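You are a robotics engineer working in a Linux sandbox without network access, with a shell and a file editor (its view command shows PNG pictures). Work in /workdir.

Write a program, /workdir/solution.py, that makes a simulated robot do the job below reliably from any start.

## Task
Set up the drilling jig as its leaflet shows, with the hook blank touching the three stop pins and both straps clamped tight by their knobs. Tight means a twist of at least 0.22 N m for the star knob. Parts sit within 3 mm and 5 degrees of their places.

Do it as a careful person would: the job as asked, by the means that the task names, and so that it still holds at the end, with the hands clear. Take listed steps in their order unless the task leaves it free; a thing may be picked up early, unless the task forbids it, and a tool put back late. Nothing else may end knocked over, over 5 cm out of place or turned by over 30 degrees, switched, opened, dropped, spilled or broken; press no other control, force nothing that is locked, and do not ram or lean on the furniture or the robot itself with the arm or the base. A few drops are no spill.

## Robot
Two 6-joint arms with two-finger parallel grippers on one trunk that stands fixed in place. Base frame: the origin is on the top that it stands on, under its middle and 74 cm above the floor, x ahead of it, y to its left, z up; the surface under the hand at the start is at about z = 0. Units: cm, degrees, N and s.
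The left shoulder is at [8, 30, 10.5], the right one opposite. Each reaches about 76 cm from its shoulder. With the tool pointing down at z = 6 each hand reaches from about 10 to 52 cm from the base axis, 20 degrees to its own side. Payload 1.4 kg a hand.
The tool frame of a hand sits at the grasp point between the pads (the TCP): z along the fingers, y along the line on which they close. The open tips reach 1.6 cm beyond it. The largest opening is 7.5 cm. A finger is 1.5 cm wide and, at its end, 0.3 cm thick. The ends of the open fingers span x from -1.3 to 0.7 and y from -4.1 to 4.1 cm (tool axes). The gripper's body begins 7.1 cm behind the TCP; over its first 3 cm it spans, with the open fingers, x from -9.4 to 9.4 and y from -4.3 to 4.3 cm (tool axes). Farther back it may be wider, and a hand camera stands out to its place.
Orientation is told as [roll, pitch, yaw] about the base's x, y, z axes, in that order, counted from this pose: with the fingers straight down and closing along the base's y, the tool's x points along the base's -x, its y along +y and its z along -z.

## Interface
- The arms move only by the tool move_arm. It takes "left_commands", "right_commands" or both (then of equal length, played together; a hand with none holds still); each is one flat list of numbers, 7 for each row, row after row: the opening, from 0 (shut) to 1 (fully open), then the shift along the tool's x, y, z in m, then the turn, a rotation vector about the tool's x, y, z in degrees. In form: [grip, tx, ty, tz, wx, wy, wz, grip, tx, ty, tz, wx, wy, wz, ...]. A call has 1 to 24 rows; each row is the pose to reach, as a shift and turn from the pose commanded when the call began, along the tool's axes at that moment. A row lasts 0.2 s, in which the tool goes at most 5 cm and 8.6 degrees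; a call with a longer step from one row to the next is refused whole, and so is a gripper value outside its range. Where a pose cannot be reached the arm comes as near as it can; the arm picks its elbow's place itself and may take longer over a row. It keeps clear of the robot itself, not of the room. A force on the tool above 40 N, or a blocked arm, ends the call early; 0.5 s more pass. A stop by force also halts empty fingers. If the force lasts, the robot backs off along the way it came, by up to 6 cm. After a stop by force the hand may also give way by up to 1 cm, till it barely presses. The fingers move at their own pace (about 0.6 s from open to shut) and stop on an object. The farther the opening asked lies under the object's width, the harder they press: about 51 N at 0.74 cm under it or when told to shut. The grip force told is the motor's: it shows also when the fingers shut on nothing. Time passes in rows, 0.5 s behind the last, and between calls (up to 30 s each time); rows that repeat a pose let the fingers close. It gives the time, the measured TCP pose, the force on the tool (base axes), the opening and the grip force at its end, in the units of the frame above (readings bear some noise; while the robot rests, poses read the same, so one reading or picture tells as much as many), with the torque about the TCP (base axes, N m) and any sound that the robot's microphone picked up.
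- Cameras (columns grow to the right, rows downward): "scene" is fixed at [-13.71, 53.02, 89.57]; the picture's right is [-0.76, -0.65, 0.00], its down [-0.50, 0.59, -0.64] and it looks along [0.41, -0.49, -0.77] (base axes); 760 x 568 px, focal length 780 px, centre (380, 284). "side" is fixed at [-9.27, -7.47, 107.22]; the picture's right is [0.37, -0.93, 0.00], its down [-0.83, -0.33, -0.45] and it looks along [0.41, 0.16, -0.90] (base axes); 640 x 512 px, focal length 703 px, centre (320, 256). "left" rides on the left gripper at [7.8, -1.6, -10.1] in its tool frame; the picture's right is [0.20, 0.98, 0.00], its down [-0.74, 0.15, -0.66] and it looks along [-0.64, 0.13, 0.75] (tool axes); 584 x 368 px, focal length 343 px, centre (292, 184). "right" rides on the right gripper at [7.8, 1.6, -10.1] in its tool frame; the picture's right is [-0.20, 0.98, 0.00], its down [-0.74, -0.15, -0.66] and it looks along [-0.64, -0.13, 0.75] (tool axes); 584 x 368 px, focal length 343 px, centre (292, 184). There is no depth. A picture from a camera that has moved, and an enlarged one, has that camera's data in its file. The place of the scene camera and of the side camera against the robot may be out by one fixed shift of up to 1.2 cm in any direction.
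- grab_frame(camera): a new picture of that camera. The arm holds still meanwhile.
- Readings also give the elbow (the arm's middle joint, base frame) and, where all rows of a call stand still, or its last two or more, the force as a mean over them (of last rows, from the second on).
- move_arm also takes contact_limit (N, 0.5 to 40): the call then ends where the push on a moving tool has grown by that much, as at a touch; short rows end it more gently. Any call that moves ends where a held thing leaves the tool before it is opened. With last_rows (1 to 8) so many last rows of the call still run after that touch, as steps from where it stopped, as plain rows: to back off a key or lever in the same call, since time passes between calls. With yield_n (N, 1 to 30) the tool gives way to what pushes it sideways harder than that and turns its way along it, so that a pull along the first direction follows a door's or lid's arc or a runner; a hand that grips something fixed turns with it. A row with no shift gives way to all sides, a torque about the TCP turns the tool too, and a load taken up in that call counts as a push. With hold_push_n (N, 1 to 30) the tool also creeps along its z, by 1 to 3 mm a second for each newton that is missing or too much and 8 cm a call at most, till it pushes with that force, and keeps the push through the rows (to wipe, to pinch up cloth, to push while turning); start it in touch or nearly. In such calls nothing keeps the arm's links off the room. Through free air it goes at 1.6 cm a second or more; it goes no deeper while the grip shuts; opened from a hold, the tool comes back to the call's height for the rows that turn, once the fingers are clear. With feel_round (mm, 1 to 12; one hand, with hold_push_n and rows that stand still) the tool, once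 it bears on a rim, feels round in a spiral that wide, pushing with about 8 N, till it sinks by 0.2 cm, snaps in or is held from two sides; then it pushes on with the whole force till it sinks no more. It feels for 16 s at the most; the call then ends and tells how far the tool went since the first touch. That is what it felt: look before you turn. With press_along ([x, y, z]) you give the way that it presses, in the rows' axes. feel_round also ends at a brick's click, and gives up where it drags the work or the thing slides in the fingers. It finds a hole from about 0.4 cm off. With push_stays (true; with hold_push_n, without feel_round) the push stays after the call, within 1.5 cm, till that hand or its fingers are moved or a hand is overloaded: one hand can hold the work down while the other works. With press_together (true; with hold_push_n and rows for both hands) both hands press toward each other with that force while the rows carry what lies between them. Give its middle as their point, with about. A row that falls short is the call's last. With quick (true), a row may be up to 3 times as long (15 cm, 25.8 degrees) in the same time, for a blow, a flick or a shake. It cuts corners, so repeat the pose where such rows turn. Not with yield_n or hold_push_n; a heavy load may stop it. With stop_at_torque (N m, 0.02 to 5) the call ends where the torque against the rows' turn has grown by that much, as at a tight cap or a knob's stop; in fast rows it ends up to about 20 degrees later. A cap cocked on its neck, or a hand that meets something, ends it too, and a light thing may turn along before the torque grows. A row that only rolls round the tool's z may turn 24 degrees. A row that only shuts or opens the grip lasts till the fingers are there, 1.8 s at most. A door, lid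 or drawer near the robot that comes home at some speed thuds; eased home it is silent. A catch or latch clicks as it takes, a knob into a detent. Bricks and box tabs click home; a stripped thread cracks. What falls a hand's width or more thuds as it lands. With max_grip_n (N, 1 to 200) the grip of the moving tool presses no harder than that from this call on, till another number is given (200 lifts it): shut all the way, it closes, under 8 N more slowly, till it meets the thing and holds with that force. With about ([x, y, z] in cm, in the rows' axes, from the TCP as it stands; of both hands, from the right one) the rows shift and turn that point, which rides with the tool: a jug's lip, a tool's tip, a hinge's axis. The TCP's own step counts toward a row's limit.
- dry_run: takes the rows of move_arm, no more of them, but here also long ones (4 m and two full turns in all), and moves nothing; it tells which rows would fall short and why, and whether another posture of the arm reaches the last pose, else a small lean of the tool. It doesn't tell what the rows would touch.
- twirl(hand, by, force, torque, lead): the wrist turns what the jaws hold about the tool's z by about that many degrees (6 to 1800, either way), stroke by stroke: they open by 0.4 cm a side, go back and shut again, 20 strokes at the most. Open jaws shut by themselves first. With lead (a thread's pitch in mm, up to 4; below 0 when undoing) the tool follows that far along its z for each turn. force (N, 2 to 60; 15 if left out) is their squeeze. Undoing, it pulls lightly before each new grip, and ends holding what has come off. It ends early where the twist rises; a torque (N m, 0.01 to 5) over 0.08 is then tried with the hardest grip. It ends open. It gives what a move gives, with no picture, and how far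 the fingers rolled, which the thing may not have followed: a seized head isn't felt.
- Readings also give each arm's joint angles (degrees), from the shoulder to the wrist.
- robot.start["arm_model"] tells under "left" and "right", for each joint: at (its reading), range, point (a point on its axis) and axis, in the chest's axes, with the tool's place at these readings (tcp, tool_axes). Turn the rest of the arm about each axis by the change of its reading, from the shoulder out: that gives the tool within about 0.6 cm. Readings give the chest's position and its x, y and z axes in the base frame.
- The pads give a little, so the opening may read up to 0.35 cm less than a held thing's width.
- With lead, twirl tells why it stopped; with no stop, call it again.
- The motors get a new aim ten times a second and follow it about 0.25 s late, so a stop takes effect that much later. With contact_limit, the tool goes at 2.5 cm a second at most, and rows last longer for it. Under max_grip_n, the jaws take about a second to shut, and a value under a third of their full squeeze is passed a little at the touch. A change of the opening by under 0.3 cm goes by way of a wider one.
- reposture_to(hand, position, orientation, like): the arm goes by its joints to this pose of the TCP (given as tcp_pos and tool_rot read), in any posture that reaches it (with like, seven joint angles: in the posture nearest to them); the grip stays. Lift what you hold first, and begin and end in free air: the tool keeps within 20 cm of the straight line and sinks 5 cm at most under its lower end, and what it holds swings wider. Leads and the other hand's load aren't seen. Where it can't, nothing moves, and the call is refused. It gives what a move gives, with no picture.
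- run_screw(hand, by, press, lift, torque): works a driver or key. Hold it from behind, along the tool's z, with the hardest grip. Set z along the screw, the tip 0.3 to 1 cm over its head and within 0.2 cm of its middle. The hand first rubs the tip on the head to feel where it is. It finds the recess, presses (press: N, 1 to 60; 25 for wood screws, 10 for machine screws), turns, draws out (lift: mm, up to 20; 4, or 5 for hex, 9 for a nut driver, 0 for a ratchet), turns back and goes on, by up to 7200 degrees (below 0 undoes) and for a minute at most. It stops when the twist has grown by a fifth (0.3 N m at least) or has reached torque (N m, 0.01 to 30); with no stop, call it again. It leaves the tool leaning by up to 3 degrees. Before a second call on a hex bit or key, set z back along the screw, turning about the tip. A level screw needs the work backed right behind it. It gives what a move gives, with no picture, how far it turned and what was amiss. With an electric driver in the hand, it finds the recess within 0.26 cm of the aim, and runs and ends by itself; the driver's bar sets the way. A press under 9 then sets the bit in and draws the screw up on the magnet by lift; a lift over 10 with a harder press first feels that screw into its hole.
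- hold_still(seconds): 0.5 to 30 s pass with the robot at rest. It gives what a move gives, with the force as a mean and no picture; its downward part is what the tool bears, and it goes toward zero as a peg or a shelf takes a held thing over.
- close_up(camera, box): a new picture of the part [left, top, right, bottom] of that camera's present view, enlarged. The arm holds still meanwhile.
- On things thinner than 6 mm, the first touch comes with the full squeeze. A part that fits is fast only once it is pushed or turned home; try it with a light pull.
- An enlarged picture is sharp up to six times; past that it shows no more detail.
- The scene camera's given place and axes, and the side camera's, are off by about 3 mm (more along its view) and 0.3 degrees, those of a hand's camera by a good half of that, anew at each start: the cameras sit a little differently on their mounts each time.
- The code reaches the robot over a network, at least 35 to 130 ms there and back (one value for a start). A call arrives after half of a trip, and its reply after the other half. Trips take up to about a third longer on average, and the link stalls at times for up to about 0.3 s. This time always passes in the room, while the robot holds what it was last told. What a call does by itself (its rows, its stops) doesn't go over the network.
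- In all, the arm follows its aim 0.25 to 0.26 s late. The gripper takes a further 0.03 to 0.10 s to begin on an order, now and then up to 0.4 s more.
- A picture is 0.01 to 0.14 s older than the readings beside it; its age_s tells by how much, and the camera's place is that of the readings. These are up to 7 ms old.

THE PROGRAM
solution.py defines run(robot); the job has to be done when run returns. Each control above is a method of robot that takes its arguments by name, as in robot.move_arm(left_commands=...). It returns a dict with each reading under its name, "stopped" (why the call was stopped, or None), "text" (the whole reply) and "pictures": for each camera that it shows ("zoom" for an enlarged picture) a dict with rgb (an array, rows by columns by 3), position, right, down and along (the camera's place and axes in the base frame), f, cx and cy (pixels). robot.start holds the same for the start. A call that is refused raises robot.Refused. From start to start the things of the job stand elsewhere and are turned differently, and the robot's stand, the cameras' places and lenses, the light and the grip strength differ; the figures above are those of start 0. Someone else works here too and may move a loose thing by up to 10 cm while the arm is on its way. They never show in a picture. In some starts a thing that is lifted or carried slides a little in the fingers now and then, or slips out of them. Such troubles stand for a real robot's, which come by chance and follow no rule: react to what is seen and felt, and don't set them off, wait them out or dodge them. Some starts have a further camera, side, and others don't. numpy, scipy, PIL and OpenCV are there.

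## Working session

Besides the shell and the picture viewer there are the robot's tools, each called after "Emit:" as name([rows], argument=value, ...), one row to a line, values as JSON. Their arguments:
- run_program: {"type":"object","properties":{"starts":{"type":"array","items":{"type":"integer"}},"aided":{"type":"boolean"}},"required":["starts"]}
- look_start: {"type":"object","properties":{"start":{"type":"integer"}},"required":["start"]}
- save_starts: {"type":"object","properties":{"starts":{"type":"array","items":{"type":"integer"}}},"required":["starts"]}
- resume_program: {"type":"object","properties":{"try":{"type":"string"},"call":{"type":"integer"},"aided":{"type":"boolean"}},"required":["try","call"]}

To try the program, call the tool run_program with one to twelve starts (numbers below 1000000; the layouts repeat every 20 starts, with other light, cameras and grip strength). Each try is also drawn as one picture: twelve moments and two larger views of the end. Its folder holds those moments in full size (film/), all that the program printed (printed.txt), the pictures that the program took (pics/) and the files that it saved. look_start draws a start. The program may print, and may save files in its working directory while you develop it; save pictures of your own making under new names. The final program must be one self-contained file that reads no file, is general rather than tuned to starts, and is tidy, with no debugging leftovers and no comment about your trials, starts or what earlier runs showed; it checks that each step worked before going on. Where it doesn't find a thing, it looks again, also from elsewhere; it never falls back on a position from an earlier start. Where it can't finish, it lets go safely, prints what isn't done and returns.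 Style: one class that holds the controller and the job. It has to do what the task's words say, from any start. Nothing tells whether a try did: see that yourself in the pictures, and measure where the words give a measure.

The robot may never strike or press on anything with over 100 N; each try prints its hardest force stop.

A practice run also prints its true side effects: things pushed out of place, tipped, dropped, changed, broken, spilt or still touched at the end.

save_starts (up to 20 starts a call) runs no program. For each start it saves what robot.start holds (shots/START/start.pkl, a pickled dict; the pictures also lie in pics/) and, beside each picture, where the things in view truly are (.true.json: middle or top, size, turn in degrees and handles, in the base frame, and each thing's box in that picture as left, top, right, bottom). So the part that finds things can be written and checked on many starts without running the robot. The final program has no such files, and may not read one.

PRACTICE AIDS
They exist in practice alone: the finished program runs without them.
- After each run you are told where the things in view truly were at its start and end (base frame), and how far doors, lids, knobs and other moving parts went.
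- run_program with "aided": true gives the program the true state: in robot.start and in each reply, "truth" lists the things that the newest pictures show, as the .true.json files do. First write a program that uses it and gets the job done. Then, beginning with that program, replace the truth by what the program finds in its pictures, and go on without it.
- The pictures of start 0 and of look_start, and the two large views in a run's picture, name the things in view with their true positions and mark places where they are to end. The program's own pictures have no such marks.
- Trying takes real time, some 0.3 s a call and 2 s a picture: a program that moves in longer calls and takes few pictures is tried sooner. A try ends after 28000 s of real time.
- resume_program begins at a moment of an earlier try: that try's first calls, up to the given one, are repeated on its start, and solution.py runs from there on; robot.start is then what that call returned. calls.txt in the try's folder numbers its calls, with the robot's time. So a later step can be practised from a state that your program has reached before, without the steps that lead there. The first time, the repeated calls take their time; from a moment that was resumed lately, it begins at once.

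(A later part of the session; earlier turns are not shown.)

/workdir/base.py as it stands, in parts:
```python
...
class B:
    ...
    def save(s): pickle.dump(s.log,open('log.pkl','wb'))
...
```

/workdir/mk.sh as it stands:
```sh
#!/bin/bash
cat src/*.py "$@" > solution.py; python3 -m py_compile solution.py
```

Emit:
run_program(starts=[1000,2001,3002,4003,5004,6005,7006,8007,9008,10009,11010,12011])

```text
start 1000: the program ran to its end; ended at 987 s after 485 calls; force stops 0; side effects: none; picture: runs/021_start1000/film.png
truly, at the start (base frame, cm): stop pin middle [26.0, 22.5, 3.5], turned -90.0 degrees; stop pin middle [26.0, 28.0, 3.5], turned -90.0 degrees; stop pin middle [26.0, 33.5, 3.5], turned -90.0 degrees; hook blank middle [34.5, 30.5, 2.2], turned -87.0 degrees; drilling template middle [44.5, 30.5, 2.5], turned -90.0 degrees; small drill bush middle [43.7, -13.4, 2.2], turned -9.0 degrees; large drill bush middle [17.8, 5.2, 1.0], turned -83.0 degrees; heel block middle [46.7, -20.4, 2.5], turned -56.0 degrees; clamp strap middle [31.8, -19.5, 2.7], turned 0.0 degrees; heel block middle [49.7, -30.7, 2.5], turned -140.0 degrees; clamp strap middle [38.6, -19.5, 2.7], turned 0.0 degrees; star knob middle [28.5, -31.5, 3.3], turned -90.0 degrees; star knob middle [37.5, -31.5, 3.3], turned -90.0 degrees; jig plate middle [34.7, 4.0, 4.4], turned -90.0 degrees; drilling jig project board middle [47.0, 4.0, 1.4], turned -90.0 degrees; drilling jig leaflet middle [63.2, 4.0, 14.5], turned -90.0 degrees
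truly, at the end (base frame, cm): stop pin middle [26.5, 8.0, 3.9], turned -121.0 degrees; stop pin middle [29.7, 13.6, 3.9], turned -122.0 degrees; stop pin middle [26.5, 0.0, 3.9], turned -166.0 degrees; hook blank middle [29.7, 4.0, 3.7], turned -90.0 degrees; drilling template middle [28.2, 4.0, 5.0], turned -90.0 degrees; small drill bush middle [29.4, 6.3, 5.7], turned 53.0 degrees; large drill bush middle [29.4, 1.8, 5.7], turned -68.0 degrees; heel block middle [40.5, -2.8, 4.1], turned -90.0 degrees; clamp strap middle [34.8, -2.9, 5.8], turned -90.0 degrees; heel block middle [40.5, 10.8, 4.1], turned 90.0 degrees; clamp strap middle [34.8, 10.7, 5.8], turned -90.0 degrees; star knob middle [34.9, 10.8, 7.6], turned 63.0 degrees; star knob middle [34.9, -2.8, 7.6], turned 10.0 degrees
The jig is set up.

start 2001: the program ran to its end; ended at 1034 s after 510 calls; force stops 0; side effects: none; picture: runs/021_start2001/film.png
truly, at the start (base frame, cm): stop pin middle [26.0, 32.5, 3.5], turned -90.0 degrees; stop pin middle [26.0, 38.0, 3.5], turned -90.0 degrees; stop pin middle [26.0, 43.5, 3.5], turned -90.0 degrees; hook blank middle [34.5, 40.5, 2.2], turned -87.0 degrees; drilling template middle [44.5, 40.5, 2.5], turned -90.0 degrees; small drill bush middle [21.9, 6.6, 2.2], turned 155.0 degrees; large drill bush middle [41.7, -26.8, 2.2], turned -176.0 degrees; heel block middle [50.1, -18.4, 2.5], turned -58.0 degrees; clamp strap middle [31.8, -9.5, 2.7], turned 0.0 degrees; heel block middle [17.3, -4.5, 1.9], turned 40.0 degrees; clamp strap middle [38.6, -9.5, 2.7], turned 0.0 degrees; star knob middle [28.5, -21.5, 3.3], turned -90.0 degrees; star knob middle [37.5, -21.5, 3.3], turned -90.0 degrees; jig plate middle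 [34.8, 14.0, 4.4], turned -90.0 degrees; drilling jig project board middle [47.0, 14.0, 1.4], turned -90.0 degrees; drilling jig leaflet middle [63.2, 14.0, 14.5], turned -90.0 degrees
truly, at the end (base frame, cm): stop pin middle [26.5, 18.0, 3.9], turned -121.0 degrees; stop pin middle [29.7, 23.6, 3.9], turned -122.0 degrees; stop pin middle [26.5, 10.0, 3.9], turned -166.0 degrees; hook blank middle [29.7, 14.1, 3.7], turned 90.0 degrees; drilling template middle [28.2, 14.0, 5.0], turned -89.0 degrees; small drill bush middle [29.3, 16.3, 5.7], turned -159.0 degrees; large drill bush middle [29.4, 11.8, 5.7], turned -116.0 degrees; heel block middle [40.5, 20.8, 4.1], turned 90.0 degrees; clamp strap middle [34.8, 7.3, 5.8], turned 90.0 degrees; heel block middle [40.5, 7.2, 4.1], turned 90.0 degrees; clamp strap middle [34.8, 20.8, 5.8], turned 90.0 degrees; star knob middle [34.9, 20.8, 7.6], turned 68.0 degrees; star knob middle [34.9, 7.2, 7.6], turned 48.0 degrees; jig plate middle [34.7, 14.0, 4.4], turned -90.0 degrees
The jig is set up.

start 3002: the program ran to its end; ended at 1324 s after 688 calls; force stops 0; side effects: none; picture: runs/021_start3002/film.png
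truly, at the start (base frame, cm): stop pin middle [26.0, 27.5, 3.5], turned -90.0 degrees; stop pin middle [26.0, 33.0, 3.5], turned -90.0 degrees; stop pin middle [26.0, 38.5, 3.5], turned -90.0 degrees; hook blank middle [32.7, 35.6, 2.2], turned 102.0 degrees; drilling template middle [44.5, 35.5, 2.5], turned -90.0 degrees; small drill bush middle [19.9, -8.2, 1.0], turned -31.0 degrees; large drill bush middle [16.5, -3.0, 1.0], turned 41.0 degrees; heel block middle [48.6, -32.5, 2.5], turned 121.0 degrees; clamp strap middle [31.8, -14.5, 2.7], turned 0.0 degrees; heel block middle [46.5, -18.1, 2.5], turned -128.0 degrees; clamp strap middle [38.6, -14.5, 2.7], turned 0.0 degrees; star knob middle [28.5, -26.5, 3.3], turned -90.0 degrees; star knob middle [37.5, -26.5, 3.3], turned -90.0 degrees; jig plate middle [34.7, 9.0, 4.4], turned -90.0 degrees; drilling jig project board middle [47.0, 9.0, 1.4], turned -90.0 degrees; drilling jig leaflet middle [63.2, 9.0, 14.5], turned -90.0 degrees
truly, at the end (base frame, cm): stop pin middle [26.5, 5.0, 3.9], turned -136.0 degrees; stop pin middle [26.5, 13.0, 3.9], turned -134.0 degrees; stop pin middle [29.7, 18.6, 3.9], turned -136.0 degrees; hook blank middle [29.8, 9.0, 3.7], turned -90.0 degrees; drilling template middle [28.2, 9.1, 5.0], turned -90.0 degrees; small drill bush middle [29.4, 11.3, 5.7], turned -60.0 degrees; large drill bush middle [29.4, 6.8, 5.7], turned 83.0 degrees; heel block middle [40.5, 2.2, 4.1], turned 90.0 degrees; clamp strap middle [34.8, 2.1, 5.8], turned -90.0 degrees; heel block middle [40.5, 15.8, 4.1], turned 90.0 degrees; clamp strap middle [34.8, 15.9, 5.8], turned 90.0 degrees; star knob middle [34.9, 15.8, 7.6], turned 77.0 degrees; star knob middle [34.9, 2.2, 7.6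], turned 12.0 degrees; jig plate middle [34.8, 9.0, 4.4], turned -90.0 degrees
The jig is set up.

start 4003: the program ran to its end; ended at 922 s after 469 calls; force stops 0; side effects: none; picture: runs/021_start4003/film.png
truly, at the start (base frame, cm): stop pin middle [26.0, 32.5, 3.5], turned -90.0 degrees; stop pin middle [26.0, 38.0, 3.5], turned -90.0 degrees; stop pin middle [26.0, 43.5, 3.5], turned -90.0 degrees; hook blank middle [34.5, 40.5, 2.2], turned -87.0 degrees; drilling template middle [44.5, 40.5, 2.5], turned -90.0 degrees; small drill bush middle [25.1, -26.3, 2.2], turned -167.0 degrees; large drill bush middle [18.6, 17.1, 1.0], turned 168.0 degrees; heel block middle [47.0, -18.9, 2.5], turned 26.0 degrees; clamp strap middle [31.8, -9.5, 2.7], turned 0.0 degrees; heel block middle [21.8, -19.3, 2.5], turned 12.0 degrees; clamp strap middle [38.6, -9.5, 2.7], turned 0.0 degrees; star knob middle [28.5, -21.5, 3.3], turned -90.0 degrees; star knob middle [37.5, -21.5, 3.3], turned -90.0 degrees; jig plate middle [34.7, 14.0, 4.4], turned -90.0 degrees; drilling jig project board middle [47.0, 14.0, 1.4], turned -90.0 degrees; drilling jig leaflet middle [63.2, 14.0, 14.5], turned -90.0 degrees
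truly, at the end (base frame, cm): stop pin middle [26.5, 18.0, 3.9], turned -134.0 degrees; stop pin middle [26.5, 10.0, 3.9], turned -166.0 degrees; stop pin middle [29.7, 23.5, 3.9], turned -150.0 degrees; hook blank middle [29.7, 14.0, 3.7], turned 90.0 degrees; drilling template middle [28.2, 14.0, 5.0], turned -90.0 degrees; small drill bush middle [29.4, 16.3, 5.7], turned -98.0 degrees; large drill bush middle [29.4, 11.8, 5.7], turned 153.0 degrees; heel block middle [40.6, 20.8, 4.1], turned -90.0 degrees; clamp strap middle [34.9, 7.3, 5.8], turned 90.0 degrees; heel block middle [40.5, 7.2, 4.1], turned 90.0 degrees; clamp strap middle [34.8, 20.9, 5.8], turned 90.0 degrees; star knob middle [34.9, 7.2, 7.6], turned 57.0 degrees; star knob middle [34.9, 20.8, 7.6], turned 78.0 degrees; jig plate middle [34.8, 14.0, 4.4], turned -90.0 degrees
The jig is set up.

start 5004: the program ran to its end; ended at 984 s after 477 calls; force stops 0; side effects: none; picture: runs/021_start5004/film.png
truly, at the start (base frame, cm): stop pin middle [26.0, 22.5, 3.5], turned -90.0 degrees; stop pin middle [26.0, 28.0, 3.5], turned -90.0 degrees; stop pin middle [26.0, 33.5, 3.5], turned -90.0 degrees; hook blank middle [33.1, 38.6, 2.2], turned -88.0 degrees; drilling template middle [44.5, 30.5, 2.5], turned -90.0 degrees; small drill bush middle [40.2, -36.8, 2.2], turned 49.0 degrees; large drill bush middle [49.9, -33.5, 2.2], turned 161.0 degrees; heel block middle [57.8, -27.2, 2.5], turned 5.0 degrees; clamp strap middle [31.8, -19.5, 2.7], turned 0.0 degrees; heel block middle [46.5, -21.3, 2.5], turned 170.0 degrees; clamp strap middle [38.6, -19.5, 2.7], turned 0.0 degrees; star knob middle [28.5, -31.5, 3.3], turned -90.0 degrees; star knob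 middle [37.5, -31.5, 3.3], turned -90.0 degrees; jig plate middle [34.7, 4.0, 4.4], turned -90.0 degrees; drilling jig project board middle [47.0, 4.0, 1.4], turned -90.0 degrees; drilling jig leaflet middle [63.2, 4.0, 14.5], turned -90.0 degrees
truly, at the end (base frame, cm): stop pin middle [26.5, 0.0, 3.9], turned -135.0 degrees; stop pin middle [29.7, 13.6, 3.9], turned -122.0 degrees; stop pin middle [26.5, 8.0, 3.9], turned -150.0 degrees; hook blank middle [29.7, 4.0, 3.7], turned 90.0 degrees; drilling template middle [28.2, 4.0, 5.0], turned -90.0 degrees; small drill bush middle [29.3, 6.3, 5.7], turned 109.0 degrees; large drill bush middle [29.4, 1.8, 5.7], turned 174.0 degrees; heel block middle [40.5, 10.9, 4.1], turned -90.0 degrees; clamp strap middle [34.8, -2.8, 5.8], turned -90.0 degrees; heel block middle [40.5, -2.8, 4.1], turned 90.0 degrees; clamp strap middle [34.8, 10.7, 5.8], turned -89.0 degrees; star knob middle [34.9, 10.8, 7.6], turned 66.0 degrees; star knob middle [34.9, -2.8, 7.6], turned 17.0 degrees
The jig is set up.

start 6005: the program ran to its end; ended at 961 s after 467 calls; force stops 0; side effects: none; picture: runs/021_start6005/film.png
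truly, at the start (base frame, cm): stop pin middle [26.0, 22.5, 3.5], turned -90.0 degrees; stop pin middle [26.0, 28.0, 3.5], turned -90.0 degrees; stop pin middle [26.0, 33.5, 3.5], turned -90.0 degrees; hook blank middle [35.8, 31.7, 2.2], turned -83.0 degrees; drilling template middle [44.5, 30.5, 2.5], turned -90.0 degrees; small drill bush middle [21.1, 4.4, 2.2], turned -99.0 degrees; large drill bush middle [25.4, -18.4, 2.2], turned 14.0 degrees; heel block middle [46.1, -21.8, 2.5], turned 128.0 degrees; clamp strap middle [31.8, -19.5, 2.7], turned 0.0 degrees; heel block middle [27.0, -41.2, 2.1], turned -39.0 degrees; clamp strap middle [38.6, -19.5, 2.7], turned 0.0 degrees; star knob middle [28.5, -31.5, 3.3], turned -90.0 degrees; star knob middle [37.5, -31.5, 3.3], turned -90.0 degrees; jig plate middle [34.7, 4.0, 4.4], turned -90.0 degrees; drilling jig project board middle [47.0, 4.0, 1.4], turned -90.0 degrees; drilling jig leaflet middle [63.2, 4.0, 14.5], turned -90.0 degrees
truly, at the end (base frame, cm): stop pin middle [26.5, 8.0, 3.9], turned -102.0 degrees; stop pin middle [29.8, 13.6, 3.9], turned -121.0 degrees; stop pin middle [26.5, 0.0, 3.9], turned -167.0 degrees; hook blank middle [29.7, 4.0, 3.7], turned -90.0 degrees; drilling template middle [28.1, 4.1, 5.0], turned -90.0 degrees; small drill bush middle [29.3, 6.4, 5.7], turned -129.0 degrees; large drill bush middle [29.3, 1.8, 5.7], turned 13.0 degrees; heel block middle [40.5, -2.8, 4.1], turned 90.0 degrees; clamp strap middle [34.8, -2.9, 5.8], turned -90.0 degrees; heel block middle [40.4, 10.8, 4.1], turned 90.0 degrees; clamp strap middle [34.9, 10.7, 5.8], turned 90.0 degrees; star knob middle [34.9, -2.8, 7.6], turned 20.0 degrees; star knob middle [34.9, 10.8, 7.6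], turned 60.0 degrees
The jig is set up.

start 7006: the program ran to its end; ended at 1156 s after 578 calls; force stops 0; side effects: none; picture: runs/021_start7006/film.png
truly, at the start (base frame, cm): stop pin middle [21.0, 17.5, 3.5], turned -90.0 degrees; stop pin middle [21.0, 23.0, 3.5], turned -90.0 degrees; stop pin middle [21.0, 28.5, 3.5], turned -90.0 degrees; hook blank middle [28.8, 33.6, 2.2], turned -68.0 degrees; drilling template middle [39.5, 25.5, 2.5], turned -90.0 degrees; small drill bush middle [45.9, -14.4, 2.2], turned 110.0 degrees; large drill bush middle [31.9, -46.4, 1.0], turned 104.0 degrees; heel block middle [43.0, -21.0, 2.5], turned -94.0 degrees; clamp strap middle [26.8, -24.5, 2.7], turned 0.0 degrees; heel block middle [46.7, -34.6, 2.5], turned 146.0 degrees; clamp strap middle [33.6, -24.5, 2.7], turned 0.0 degrees; star knob middle [23.5, -36.5, 3.3], turned -90.0 degrees; star knob middle [32.5, -36.5, 3.3], turned -90.0 degrees; drilling jig project board middle [42.0, -1.0, 1.4], turned -90.0 degrees; jig plate middle [29.7, -1.0, 4.4], turned -90.0 degrees; drilling jig leaflet middle [58.2, -1.0, 14.5], turned -90.0 degrees
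truly, at the end (base frame, cm): stop pin middle [24.8, 8.6, 3.9], turned -91.0 degrees; stop pin middle [21.5, 3.0, 3.9], turned -150.0 degrees; hook blank middle [24.8, -0.9, 3.7], turned -90.0 degrees; drilling template middle [23.2, -1.0, 5.0], turned -90.0 degrees; small drill bush middle [24.4, 1.2, 5.7], turned 81.0 degrees; large drill bush middle [24.5, -3.3, 5.7], turned -143.0 degrees; heel block middle [35.5, 5.8, 4.1], turned -90.0 degrees; clamp strap middle [29.9, -7.8, 5.8], turned -90.0 degrees; heel block middle [35.5, -7.8, 4.1], turned 90.0 degrees; clamp strap middle [29.8, 5.7, 5.8], turned -90.0 degrees; star knob middle [29.9, 5.8, 7.6], turned -6.0 degrees; star knob middle [29.9, -7.8, 7.6], turned 8.0 degrees
Trouble: the small bush is not where it was.
The jig is set up.

start 8007: the program ran to its end; ended at 1144 s after 522 calls; force stops 0; side effects: none; picture: runs/021_start8007/film.png
truly, at the start (base frame, cm): stop pin middle [26.0, 22.5, 3.5], turned -90.0 degrees; stop pin middle [26.0, 28.0, 3.5], turned -90.0 degrees; stop pin middle [26.0, 33.5, 3.5], turned -90.0 degrees; hook blank middle [31.8, 35.1, 2.2], turned -91.0 degrees; drilling template middle [44.5, 30.5, 2.5], turned -90.0 degrees; small drill bush middle [54.6, -29.6, 2.2], turned -127.0 degrees; large drill bush middle [18.4, 8.4, 1.0], turned -95.0 degrees; heel block middle [18.3, -20.3, 2.0], turned 24.0 degrees; clamp strap middle [31.8, -19.5, 2.7], turned 0.0 degrees; heel block middle [48.3, -33.6, 2.5], turned -176.0 degrees; clamp strap middle [38.6, -19.5, 2.7], turned 0.0 degrees; star knob middle [28.5, -31.5, 3.3], turned -90.0 degrees; star knob middle [37.5, -31.5, 3.3], turned -90.0 degrees; jig plate middle [34.7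, 4.0, 4.4], turned -90.0 degrees; drilling jig project board middle [47.0, 4.0, 1.4], turned -90.0 degrees; drilling jig leaflet middle [63.2, 4.0, 14.5], turned -90.0 degrees
truly, at the end (base frame, cm): stop pin middle [29.8, 13.6, 3.9], turned -104.0 degrees; stop pin middle [26.5, 8.0, 3.9], turned -135.0 degrees; stop pin middle [26.5, 0.0, 3.9], turned -167.0 degrees; hook blank middle [29.8, 4.1, 3.7], turned 90.0 degrees; drilling template middle [28.3, 4.0, 5.0], turned -90.0 degrees; small drill bush middle [29.5, 6.2, 5.7], turned -81.0 degrees; large drill bush middle [29.4, 1.7, 5.7], turned -124.0 degrees; heel block middle [40.5, -2.8, 4.1], turned -90.0 degrees; clamp strap middle [35.0, -2.9, 5.8], turned -90.0 degrees; heel block middle [40.5, 10.8, 4.1], turned 90.0 degrees; clamp strap middle [34.8, 10.7, 5.8], turned -90.0 degrees; star knob middle [34.9, 10.8, 7.6], turned 63.0 degrees; star knob middle [34.9, -2.8, 7.6], turned 7.0 degrees
The jig is set up.

start 9008: the program ran to its end; ended at 1325 s after 637 calls; force stops 0; side effects: none; picture: runs/021_start9008/film.png
truly, at the start (base frame, cm): stop pin middle [26.0, 22.5, 3.5], turned -90.0 degrees; stop pin middle [26.0, 28.0, 3.5], turned -90.0 degrees; stop pin middle [26.0, 33.5, 3.5], turned -90.0 degrees; hook blank middle [33.0, 36.3, 2.2], turned 91.0 degrees; drilling template middle [44.5, 30.5, 2.5], turned -90.0 degrees; small drill bush middle [21.4, -35.7, 2.2], turned 134.0 degrees; large drill bush middle [17.5, -5.9, 1.0], turned -121.0 degrees; heel block middle [48.2, -19.7, 2.5], turned -82.0 degrees; clamp strap middle [31.8, -19.5, 2.7], turned 0.0 degrees; heel block middle [46.1, -28.4, 2.5], turned -5.0 degrees; clamp strap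 middle [38.6, -19.5, 2.7], turned 0.0 degrees; star knob middle [28.5, -31.5, 3.3], turned -90.0 degrees; star knob middle [37.5, -31.5, 3.3], turned -90.0 degrees; jig plate middle [34.7, 4.0, 4.4], turned -90.0 degrees; drilling jig project board middle [47.0, 4.0, 1.4], turned -90.0 degrees; drilling jig leaflet middle [63.2, 4.0, 14.5], turned -90.0 degrees
truly, at the end (base frame, cm): stop pin middle [26.4, 8.1, 3.9], turned -101.0 degrees; stop pin middle [29.7, 13.6, 3.9], turned -124.0 degrees; stop pin middle [26.5, 0.1, 3.9], turned -169.0 degrees; hook blank middle [29.7, 4.1, 3.7], turned -90.0 degrees; drilling template middle [28.1, 4.2, 5.0], turned -89.0 degrees; small drill bush middle [29.3, 6.5, 5.7], turned -134.0 degrees; large drill bush middle [29.4, 2.0, 5.7], turned -91.0 degrees; heel block middle [40.5, -2.8, 4.1], turned -90.0 degrees; clamp strap middle [34.8, -2.9, 5.8], turned -90.0 degrees; heel block middle [40.5, 10.8, 4.1], turned 90.0 degrees; clamp strap middle [34.8, 10.7, 5.8], turned -90.0 degrees; star knob middle [34.9, 10.8, 7.6], turned 63.0 degrees; star knob middle [34.9, -2.8, 7.6], turned 13.0 degrees
Trouble: the large bush does not go in.
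Trouble: the large bush does not go in.
Trouble: the knob is not where it was.
The jig is set up.

start 10009: the program ran to its end; ended at 982 s after 479 calls; force stops 0; side effects: none; picture: runs/021_start10009/film.png
truly, at the start (base frame, cm): stop pin middle [26.0, 27.5, 3.5], turned -90.0 degrees; stop pin middle [26.0, 33.0, 3.5], turned -90.0 degrees; stop pin middle [26.0, 38.5, 3.5], turned -90.0 degrees; hook blank middle [33.1, 42.1, 2.2], turned 96.0 degrees; drilling template middle [44.5, 35.5, 2.5], turned -90.0 degrees; small drill bush middle [15.6, -10.2, 1.0], turned 110.0 degrees; large drill bush middle [33.6, -32.1, 2.2], turned -112.0 degrees; heel block middle [46.3, -10.4, 2.5], turned 128.0 degrees; clamp strap middle [31.8, -14.5, 2.7], turned 0.0 degrees; heel block middle [48.6, -26.9, 2.5], turned 45.0 degrees; clamp strap middle [38.6, -14.5, 2.7], turned 0.0 degrees; star knob middle [28.5, -26.5, 3.3], turned -90.0 degrees; star knob middle [37.5, -26.5, 3.3], turned -90.0 degrees; jig plate middle [34.7, 9.0, 4.4], turned -90.0 degrees; drilling jig project board middle [47.0, 9.0, 1.4], turned -90.0 degrees; drilling jig leaflet middle [63.2, 9.0, 14.5], turned -90.0 degrees
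truly, at the end (base frame, cm): stop pin middle [26.5, 13.0, 3.9], turned -135.0 degrees; stop pin middle [29.7, 18.6, 3.9], turned -135.0 degrees; stop pin middle [26.5, 5.0, 3.9], turned -165.0 degrees; hook blank middle [29.8, 9.1, 3.7], turned -90.0 degrees; drilling template middle [28.2, 9.0, 5.0], turned -90.0 degrees; small drill bush middle [29.4, 11.2, 5.7], turned 141.0 degrees; large drill bush middle [29.4, 6.7, 5.7], turned -52.0 degrees; heel block middle [40.5, 2.3, 4.1], turned 90.0 degrees; clamp strap middle [34.8, 2.1, 5.8], turned -90.0 degrees; heel block middle [40.4, 15.9, 4.1], turned -91.0 degrees; clamp strap middle [34.8, 15.9, 5.8], turned 90.0 degrees; star knob middle [34.9, 2.2, 7.6], turned 57.0 degrees; star knob middle [34.9, 15.8, 7.6], turned 78.0 degrees; jig plate middle [34.8, 9.0, 4.4], turned -90.0 degrees
The jig is set up.

start 11010: the program ran to its end; ended at 864 s after 413 calls; force stops 0; side effects: none; picture: runs/021_start11010/film.png
truly, at the start (base frame, cm): stop pin middle [26.0, 2.5, 3.5], turned -90.0 degrees; stop pin middle [26.0, 8.0, 3.5], turned -90.0 degrees; stop pin middle [26.0, 13.5, 3.5], turned -90.0 degrees; hook blank middle [36.2, 9.7, 2.2], turned -86.0 degrees; drilling template middle [44.5, 10.5, 2.5], turned -90.0 degrees; small drill bush middle [30.5, -30.9, 2.2], turned 57.0 degrees; large drill bush middle [21.7, -58.8, 2.2], turned -165.0 degrees; heel block middle [47.4, -38.8, 2.5], turned 104.0 degrees; clamp strap middle [31.8, -39.5, 2.7], turned 0.0 degrees; heel block middle [55.4, -51.0, 2.5], turned -133.0 degrees; clamp strap middle [38.6, -39.5, 2.7], turned 0.0 degrees; star knob middle [28.5, -51.5, 3.3], turned -90.0 degrees; star knob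 middle [37.5, -51.5, 3.3], turned -90.0 degrees
truly, at the end (base frame, cm): stop pin middle [26.5, -20.0, 3.9], turned -121.0 degrees; stop pin middle [26.5, -12.0, 3.9], turned -89.0 degrees; stop pin middle [29.8, -6.4, 3.9], turned -105.0 degrees; hook blank middle [29.7, -15.9, 3.7], turned -90.0 degrees; drilling template middle [28.2, -15.9, 5.0], turned -90.0 degrees; small drill bush middle [29.4, -13.7, 5.7], turned 57.0 degrees; large drill bush middle [29.4, -18.2, 5.7], turned -81.0 degrees; heel block middle [40.5, -22.8, 4.1], turned 90.0 degrees; clamp strap middle [35.0, -22.8, 5.8], turned 90.0 degrees; heel block middle [40.5, -9.2, 4.1], turned -90.0 degrees; clamp strap middle [34.9, -9.3, 5.8], turned 90.0 degrees; star knob middle [34.9, -22.8, 7.6], turned 55.0 degrees; star knob middle [34.9, -9.2, 7.6], turned 78.0 degrees; jig plate middle [34.7, -16.0, 4.4], turned -90.0 degrees
Trouble: the large bush is not where it was.
The jig is set up.

start 12011: the program ran to its end; ended at 1141 s after 512 calls; force stops 0; side effects: none; picture: runs/021_start12011/film.png
truly, at the start (base frame, cm): stop pin middle [26.0, 22.5, 3.5], turned -90.0 degrees; stop pin middle [26.0, 28.0, 3.5], turned -90.0 degrees; stop pin middle [26.0, 33.5, 3.5], turned -90.0 degrees; hook blank middle [34.2, 38.7, 2.2], turned 97.0 degrees; drilling template middle [44.5, 30.5, 2.5], turned -90.0 degrees; small drill bush middle [19.9, -25.9, 1.0], turned 85.0 degrees; large drill bush middle [18.6, 7.1, 1.0], turned 131.0 degrees; heel block middle [36.0, -41.1, 2.0], turned 99.0 degrees; clamp strap middle [31.8, -19.5, 2.7], turned 0.0 degrees; heel block middle [51.8, -28.1, 2.5], turned -178.0 degrees; clamp strap middle [38.6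, -19.5, 2.7], turned 0.0 degrees; star knob middle [28.5, -31.5, 3.3], turned -90.0 degrees; star knob middle [37.5, -31.5, 3.3], turned -90.0 degrees; jig plate middle [34.7, 4.0, 4.4], turned -90.0 degrees; drilling jig project board middle [47.0, 4.0, 1.4], turned -90.0 degrees; drilling jig leaflet middle [63.2, 4.0, 14.5], turned -90.0 degrees
truly, at the end (base frame, cm): stop pin middle [26.5, 0.0, 3.9], turned -136.0 degrees; stop pin middle [29.7, 13.6, 3.9], turned -124.0 degrees; stop pin middle [26.5, 8.0, 3.9], turned -150.0 degrees; hook blank middle [29.7, 4.1, 3.7], turned -90.0 degrees; drilling template middle [28.2, 4.1, 5.0], turned -90.0 degrees; small drill bush middle [29.4, 6.4, 5.7], turned -125.0 degrees; large drill bush middle [29.4, 1.9, 5.7], turned 87.0 degrees; heel block middle [40.5, -2.8, 4.1], turned 90.0 degrees; clamp strap middle [34.8, -2.9, 5.8], turned -90.0 degrees; heel block middle [40.5, 10.8, 4.1], turned -90.0 degrees; clamp strap middle [34.8, 10.7, 5.8], turned -90.0 degrees; star knob middle [34.9, 10.8, 7.6], turned 64.0 degrees; star knob middle [34.9, -2.8, 7.6], turned 17.0 degrees
The jig is set up.
```

```bash
cd /workdir; cp solution.py old/solution_021.py; python3 - <<'E'
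import glob,os
from PIL import Image
ims=[]
for s in (7006,9008,3002,12011):
    f=sorted((f for f in glob.glob(f'runs/021_start{s}/pics/*.png') if 'zoom' not in f),key=lambda f:int(os.path.basename(f).split('_')[0]))
    ims+= [Image.open(x).convert('RGB') for x in f[-2:]]
W=Image.new('RGB',(584*2,368*4))
for i,im in enumerate(ims): W.paste(im.resize((584,368)),(584*(i%2),368*(i//2)))
W.save('tmp/a.png')
E
./mk.sh devlog.py
```

```text
(no output)
```

View /workdir/tmp/a.png

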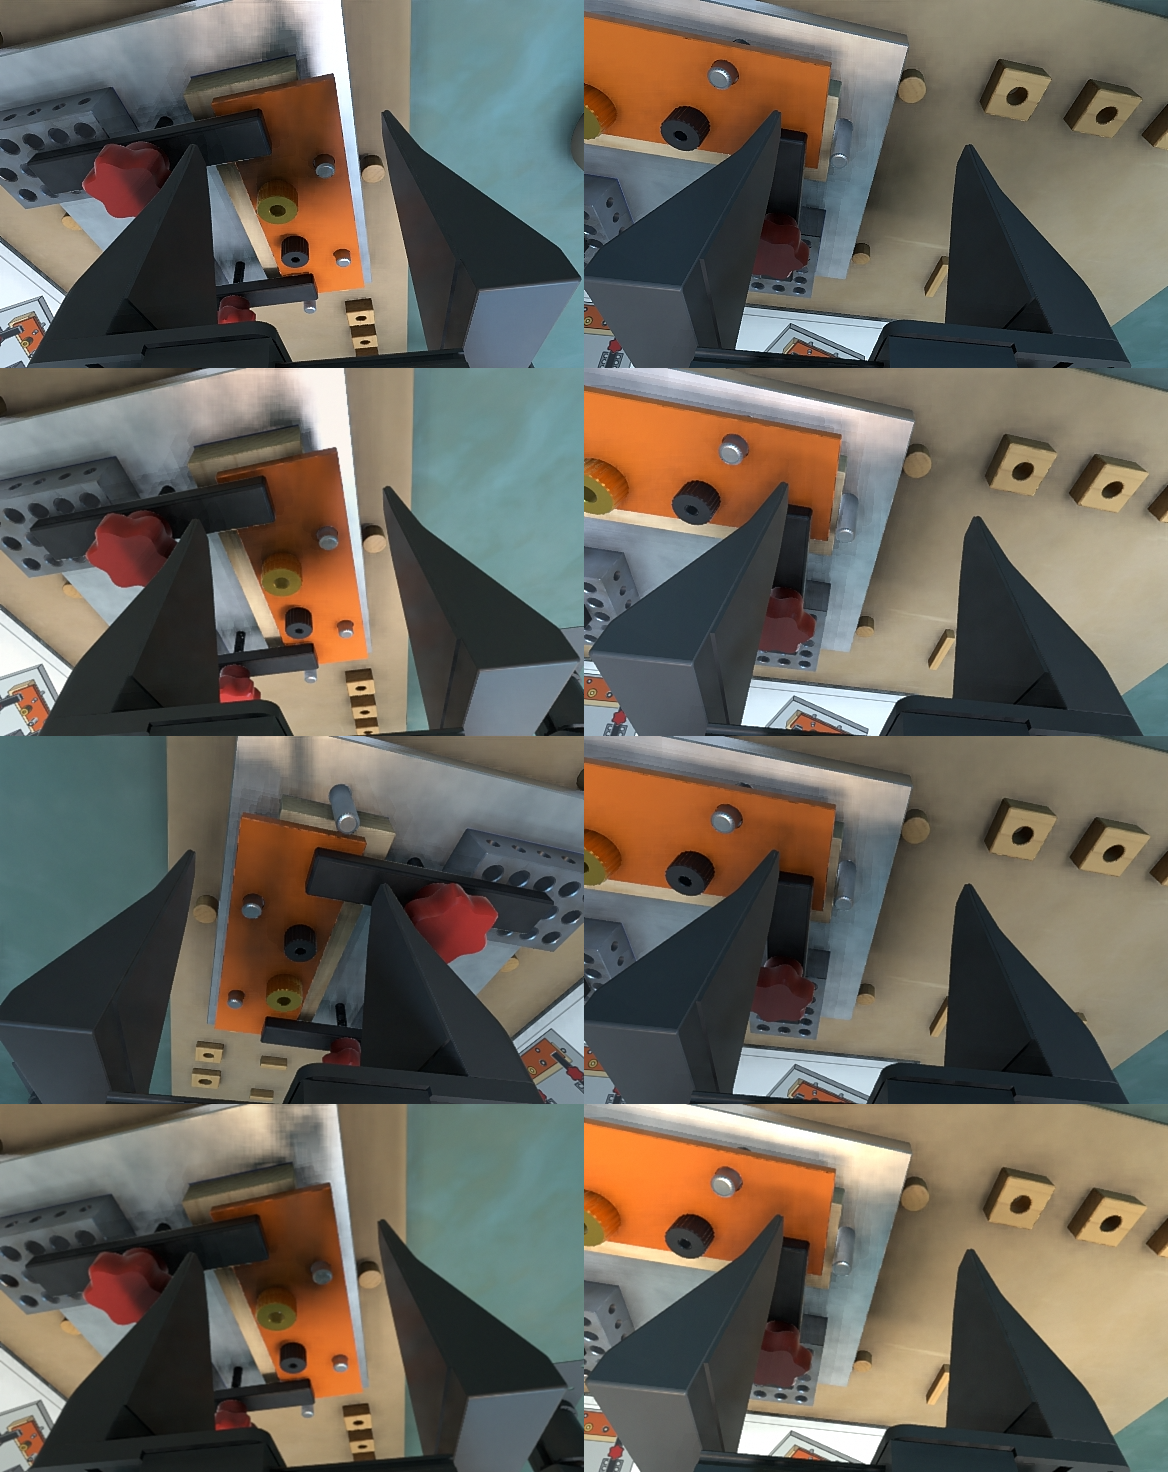

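```bash
cd /workdir && cat mk.sh && md5sum solution.py old/solution_021.py && wc -l src/*.py solution.py && ls && diff -rq src old/src_021b
```

```text
#!/bin/bash
cat src/*.py "$@" > solution.py; python3 -m py_compile solution.py
1f0d54e43ccedbdbd04cd76919c183f0  solution.py
6af83c746366e56763eebbe0b0a104cc  old/solution_021.py
   284 src/a_geom.py
   267 src/b_see.py
   148 src/c_arm.py
   449 src/d_job.py
   109 src/e_plan.py
   266 src/e_scene.py
   203 src/f_handle.py
   263 src/g_steps.py
  2089 solution.py
  4078 total
__pycache__
base.py
bundle.py
dev.py
devlog.py
devtruth.py
dropper.py
exp1.py
exp2.py
exp3.py
exp4.py
exp5.py
kin0.py
lay.py
mk.sh
mkslit.py
mock.py
mont.py
old
ov.py
ovz.py
pics
runs
shots
solution.py
src
start0
sub.py
t1.py
t10.py
t11.py
t12.py
t13.py
t14.py
t15.py
t16.py
t17.py
t18.py
t19.py
t2.py
t20.py
t21.py
t22.py
t23.py
t24.py
t25.py
t26.py
t3.py
t4.py
t5.py
t6.py
t7.py
t8.py
t9.py
tmp
```

```bash
cd /workdir && cat src/g_steps.py
```

```text
    # ------------------------------------------------------------ the blank

    def slide_home(self, arm):
        """Sets the held blank down clear of the pins, slides it against all three and lets go as it bears on them."""
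        toward, end = self.plate.frame[:3, :3] @ (-1, 1, 0), arm.leg.end
        self.set_on(arm, nudged(end, np.r_[self.plate.frame[:3, :3] @ (0.45, -0.6, 0), 0, 0, 0]))
        self.shift(arm, nudged(end, np.r_[0.4 * toward, 0, 0, 0]) @ inverse(arm.held.hold), pace=0.15, free=False)
        self.let_go(arm, relax=False)

    def sight_blank(self, arm, tool, blank, pins, information):
        """Fits the blank and the pins from this pose of the tool. Returns whether the blank is seen there."""
        self.approach(arm, tool, FULL_OPENING)
        self.relevel(blank, PLATE_TOP)
        self.look(arm, [(blank, information)] + [(pin, spread(0.03, (1.5, 1.5, 0.1))) for pin in pins])
        return blank.support > 0.4

    def blank_gaps(self, blank, pins):
        """Looks along the blank's front, then along its end. Returns its gaps to the front pins and the side pin."""
        arm = min(self.arms, key=lambda arm: 25 * arm.parked + np.linalg.norm(blank.frame[:3, 3] - ARM_FOOT[arm.hand]))
        side = np.sign(carry(inverse(self.plate.frame), ARM_FOOT[arm.hand])[1])
        front = self.attempt(self.sight_blank, arm, self.on_plate(-7.0, 7.5 * side, 9.6) @ tool_pose(-90 * side),
                             blank, pins, spread((0.25, 0.3, 0.01), (0.05, 0.05, 1.5)))
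        end = self.attempt(self.sight_blank, self.arms[0], self.on_plate(-8.0, 10.6, 9.6) @ tool_pose(0),
                           blank, pins, spread((0.005, 0.3, 0.01), 0.02))
        if not (front or end):
            raise Trouble("the blank is not to be seen at the pins")
        holes = carry(inverse(self.unspun(blank)), [self.on_plate(x, y)[:3, 3] for x, y in PIN_HOLES])
        return np.r_[-holes[:2, 0] - 2.75, holes[2, 1] - 9.0] - 0.5

    @staticmethod
    def relevel(part, height):
        part.frame = flat_pose(*part.frame[:2, 3], height, yaw_of(part.frame))

    def unspun(self, blank):
        """The blank's frame, counted from the end that lies toward the side pin."""
        return blank.frame @ flat_pose(0, 0, 0, 180 * (blank.frame[:3, 1] @ self.plate.frame[:3, 1] < 0))

    def push(self, blank, point, way, bias):
        """Pushes the blank with shut fingers at a point of its side, along way, till the pins hold it up."""
        face = pose(point, turn(Z * np.degrees(np.arctan2(-way[0], way[1]))))
        end = self.on_plate(BLANK_X, 0) @ face
        reached = max(0, -carry(inverse(end), (self.unspun(blank) @ face)[:3, 3])[1])
        start, obstacles, options = end @ pose(-Y * (reached + 1.05)), self.obstacles(), []
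        for grasp, arm in product(LIES["push"][0].grasps, self.arms):
            if not options or grasp.cost < min(option.cost for option in options):
                stance = self.stance(arm, alike(start, LIES["push"][0]), grasp, GRIPS["push"].rise, obstacles)
                if stance:
                    options.append(Record(cost=grasp.cost + stance.cost + 2 * arm.parked, arm=arm,
                                          tool=inverse(start) @ stance.frame @ stance.tool))
        if not options:
            raise Trouble("no hand can push the blank")
        best = min(options, key=lambda option: option.cost)
        arm = best.arm
        self.approach(arm, lifted(start @ best.tool, 2.6), 0)
        self.look(arm)
        self.shift(arm, lifted(start @ best.tool, 2.0), start @ best.tool, pace=0.7)
        self.settle(arm, start @ best.tool, 0.4, 0.2)
        self.shift(arm, end @ pose((bias, 0.1, 0)) @ best.tool, pace=0.25, free=False)
        self.shift(arm, start @ best.tool, lifted(start @ best.tool, 3.2), pace=0.8)

    def seat(self, blank, pins, pushes):
        """Makes sure that the blank touches the three pins, and pushes it there where it doesn't."""
        for count in range(pushes + 1):
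            gaps = self.blank_gaps(blank, pins)
            if count == pushes or (gaps < np.array([0.02, 0.02, 0.04]) + 0.015 * count).all():
                break
            if gaps[2] >= 0.04:
                self.attempt(self.push, blank, (0, -9, 0), Y, 0)
            self.attempt(self.push, blank, (2.75, 0, 0), -X, 0.3)
        if gaps.max() > 0.15:
            raise Trouble("the blank does not touch all three pins")

    # ------------------------------------------------------------ the knobs

    def stroke(self, arm, seat, first, last, sink, pace, **options):
        """Takes the hand round a stud from one spin to another, sinking on the way."""
        spins = np.linspace(first, last, int(abs(first - last) / 10) + 2)[1:]
        knots = [self.posture_near(arm, lifted(self.stroke_tool(seat, spin), -sink)) for spin in spins]
        return self.follow(arm, [knots], pace=pace, quick=True, **options)

    def turn_knob(self, arm, knob, seat, first, last, sink, pace, **options):
        """Shuts the fingers on the knob and turns it by one stroke. Returns why that was stopped, or None."""
        yaw = yaw_of(self.tool(arm))
        stopped = self.stroke(arm, seat, first, last, sink, pace, opening=0, wait=1, free=False, **options)
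        knob.frame = pose(knob.frame[:3, 3], turn(Z * (yaw_of(self.tool(arm)) - yaw)) @ knob.frame[:3, :3])
        if abs(arm.width - 3.65) > 0.45:
            raise Trouble("the knob is not between the fingers")
        return stopped

    def spin_of(self, arm, seat, stance):
        middle = (stance.spin + stance.last) / 2
        return middle + wrapped(yaw_of(inverse(self.stroke_tool(seat, middle)) @ self.tool(arm)) * -1)

    def tighten(self, arm, knob, seat, stance):
        """Turns the knob on in small steps with the hardest grip. Returns whether it took the whole twist."""
        first = stance.spin
        for last in np.arange(first - 6, max(stance.last, first - 90), -6):
            self.turn_knob(arm, knob, seat, first, last, 0.1, 1.5, max_grip_n=200)
            first = last
            if arm.torque[2] > KNOB_TWIST:
                return True
        return False

    def screw(self, knob, seat):
        """Turns the knob down its stud and tightens it. Returns whether it clamps the strap."""
        obstacles, riding = self.obstacles(knob), spread((0.05, 0.05, 0.25), (1, 1, 8))
        stances = [(arm, self.stroke_stance(arm, seat, obstacles)) for arm in self.arms]
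        stances = [(arm, stance) for arm, stance in stances if stance]
        if not stances:
            raise Trouble("no hand can turn the knob")
        arm, stance = min(stances, key=lambda pair: pair[1].cost + 3 * pair[0].parked)
        begin, down, idle = self.stroke_tool(seat, stance.spin), knob.frame[2, 3] < KNOB_SEAT + 0.15, 0
        self.approach(arm, lifted(begin, 3.3), STROKE_OPENING)
        self.inspect(arm, knob, riding)
        self.shift(arm, lifted(begin, 2.5), begin, pace=1.0)
        for count in range(24):
            height = knob.frame[2, 3]
            if count == 6 and height > seat[2, 3] - 0.15:
                break
            idle += height < KNOB_SEAT + 0.06
            down = down or idle > 2
            tight = down and self.tighten(arm, knob, seat, stance)
            stopped = not down and self.turn_knob(arm, knob, seat, stance.spin, stance.last, 0.1, 6.3,
                                                  stop_at_torque=0.3, max_grip_n=25)
            self.relax(arm)
            if tight:
                break
            self.stroke(arm, seat, self.spin_of(arm, seat, stance), stance.spin, 0, 11, opening=STROKE_OPENING, wait=1)
            if stopped or count % 3 == 2:
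                self.inspect(arm, knob, riding)
            down = bool(stopped) and knob.frame[2, 3] < KNOB_SEAT + 0.3
        self.shift(arm, lifted(self.tool(arm), 3.3), opening=STROKE_OPENING, wait=2, pace=1.0)
        self.inspect(arm, knob, riding)
        return tight and knob.frame[2, 3] < KNOB_SEAT + 0.3

    def start_thread(self, arm):
        """Turns the knob, which the hand has set on its stud, into the first of the thread."""
        leg, knob = arm.leg, arm.held
        seat, knob.frame = leg.end @ flat_pose(0, 0, 0, -leg.put.spin), self.held_frame(arm)
        self.turn_knob(arm, knob, seat, leg.put.spin, leg.put.last, 0.3, 5.0, stop_at_torque=0.3, max_grip_n=25)

    def clamp(self, x, y):
        seat = self.on_plate(x, y, STUD_TOP - GRIPS["knob"].depth)
        for _ in range(3):
            knob = self.install("knob", seat)
            if self.attempt(self.screw, knob, seat):
                return knob, seat
            knob.placed = False
        raise Trouble("a knob does not come tight")

    # ------------------------------------------------------------ the leaflet's steps

    def attempt(self, action, *arguments, backing=True):
        """Runs an action. After a trouble it says so, backs the hands off and returns None."""
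        try:
            return action(*arguments)
        except Trouble as trouble:
            print(f"Trouble: {trouble}.")
            for arm in self.arms:
                if backing and not arm.parked and self.tool(arm)[2, 3] < 12:
                    self.attempt(self.back_off, arm, backing=False)

    def back_off(self, arm):
        self.relax(arm)
        opening = arm.opening if arm.held or arm.width < 0.3 or arm.opening else arm.width + 1.5
        self.shift(arm, lifted(self.tool(arm), 3.5), opening=opening, wait=2, pace=0.8)
        if arm.held:
            self.watch(arm, fresh=True)

    @staticmethod
    def sits(part, goal):
        """Whether the part lies as the goal asks; a knob may be anywhere down its thread."""
        step = step_between(goal, part.frame)
        yaw = wrapped(yaw_of(part.frame) - yaw_of(goal), GRIPS[part.kind].period) * (GRIPS[part.kind].period > 90)
        across, height, tilt = {"blank": (1.2, 0.25, 4.5), "knob": (0.3, 1.2, 8)}.get(part.kind, (0.27, 0.25, 4.5))
        return (np.linalg.norm(step[:2]) < across and -height < step[2] < 0.25
                and tilt_of(part.frame) < tilt and abs(yaw) < 4 * (1 + (part.kind == "blank")))

    def fit_in(self, kind, goal):
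        """Puts a part of this kind at the goal, and looks how it sits there."""
        arm = self.bring(kind, goal)
        part, end = arm.held, arm.leg.end
        if kind == "blank":
            self.slide_home(arm)
            self.relevel(part, PLATE_TOP)
            return self.inspect(arm, part, spread((0.2, 0.05, 0.02), (0.1, 0.1, 2)))
        self.enter(arm, end)
        if kind == "knob":
            self.start_thread(arm)
        self.let_go(arm)
        part.frame = flat_pose(*end[:2, 3], (end[2, 3] + part.frame[2, 3]) / 2, yaw_of(part.frame))
        self.inspect(arm, part, spread((0.08, 0.08, 0.15), 1.5))

    def install(self, kind, goal):
        """Sees to it that a part of this kind sits at the goal. Returns that part."""
        for count in range(12):
            self.search([(kind, goal)])
            holder = next((arm for arm in self.arms if arm.held), None)
            for part in self.spare(kind):
                if not holder and self.sits(part, goal):
                    part.placed = True
                    return part
            if holder and count % 2 == 0:
                self.attempt(self.set_aside, holder)
            elif count < 11:
                self.attempt(self.fit_in, kind, goal)
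        raise Trouble(f"the {kind} will not go to its place")

    def steps(self):
        """Does the leaflet's steps one by one, and yields after each."""
        pins = [self.install("pin", self.on_plate(x, y, HOLE_BOTTOM)) for x, y in PIN_HOLES]
        yield
        blank = self.install("blank", self.on_plate(BLANK_X, 0))
        self.seat(blank, pins, 4)
        yield
        lean = np.mean([pin.frame[:3, 2] * 4.4 * (1, 1, 0) for pin in pins[:2]], axis=0)
        template = self.install("template", pose(np.clip(lean, -0.12, 0.12)) @ self.on_plate(TEMPLATE_X, 0, BLANK_TOP))
        self.seat(blank, pins, 2)
        yield
        for kind, (x, y, _) in BUSH_HOLES.items():
            self.install(kind, flat_pose(*carry(template.frame, (x, y, 0))[:2], BLANK_TOP))
        yield
        for _, y in STUDS:
            self.install("block", self.on_plate(BLOCK_X, y))
        yield
        for x, y in STUDS:
            self.install("strap", self.on_plate(x, y, BLOCK_TOP))
        self.seat(blank, pins, 2)
        yield
        clamps = [self.clamp(x, y) for x, y in STUDS]
        if not any(self.attempt(self.screw, *clamps[0]) for _ in range(2)):
            raise Trouble("the first knob has not stayed tight")
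        self.seat(blank, pins, 0)
        yield

    def withdraw(self):
        """Puts down what a hand still holds, and takes both hands clear."""
        for arm in self.arms:
            for action in (self.set_aside, self.set_down_here):
                if arm.held:
                    self.attempt(action, arm)
            if self.things:
                self.attempt(self.park, arm)

    def work(self):
        """Does the job as far as it goes; whatever ends it, the hands let go and come clear."""
        left = list(STEPS)
        try:
            self.survey()
            for _ in self.steps():
                left.pop(0)
        except Exception as trouble:
            print(f"Cannot go on: {trouble}.")
        try:
            self.withdraw()
        except self.robot.Refused as trouble:
            print(f"The hands could not be taken clear: {trouble}.")
        print("Not done: " + "; ".join(left) + "." if left else "The jig is set up.")


def run(robot):
    JigJob(robot).work()
```

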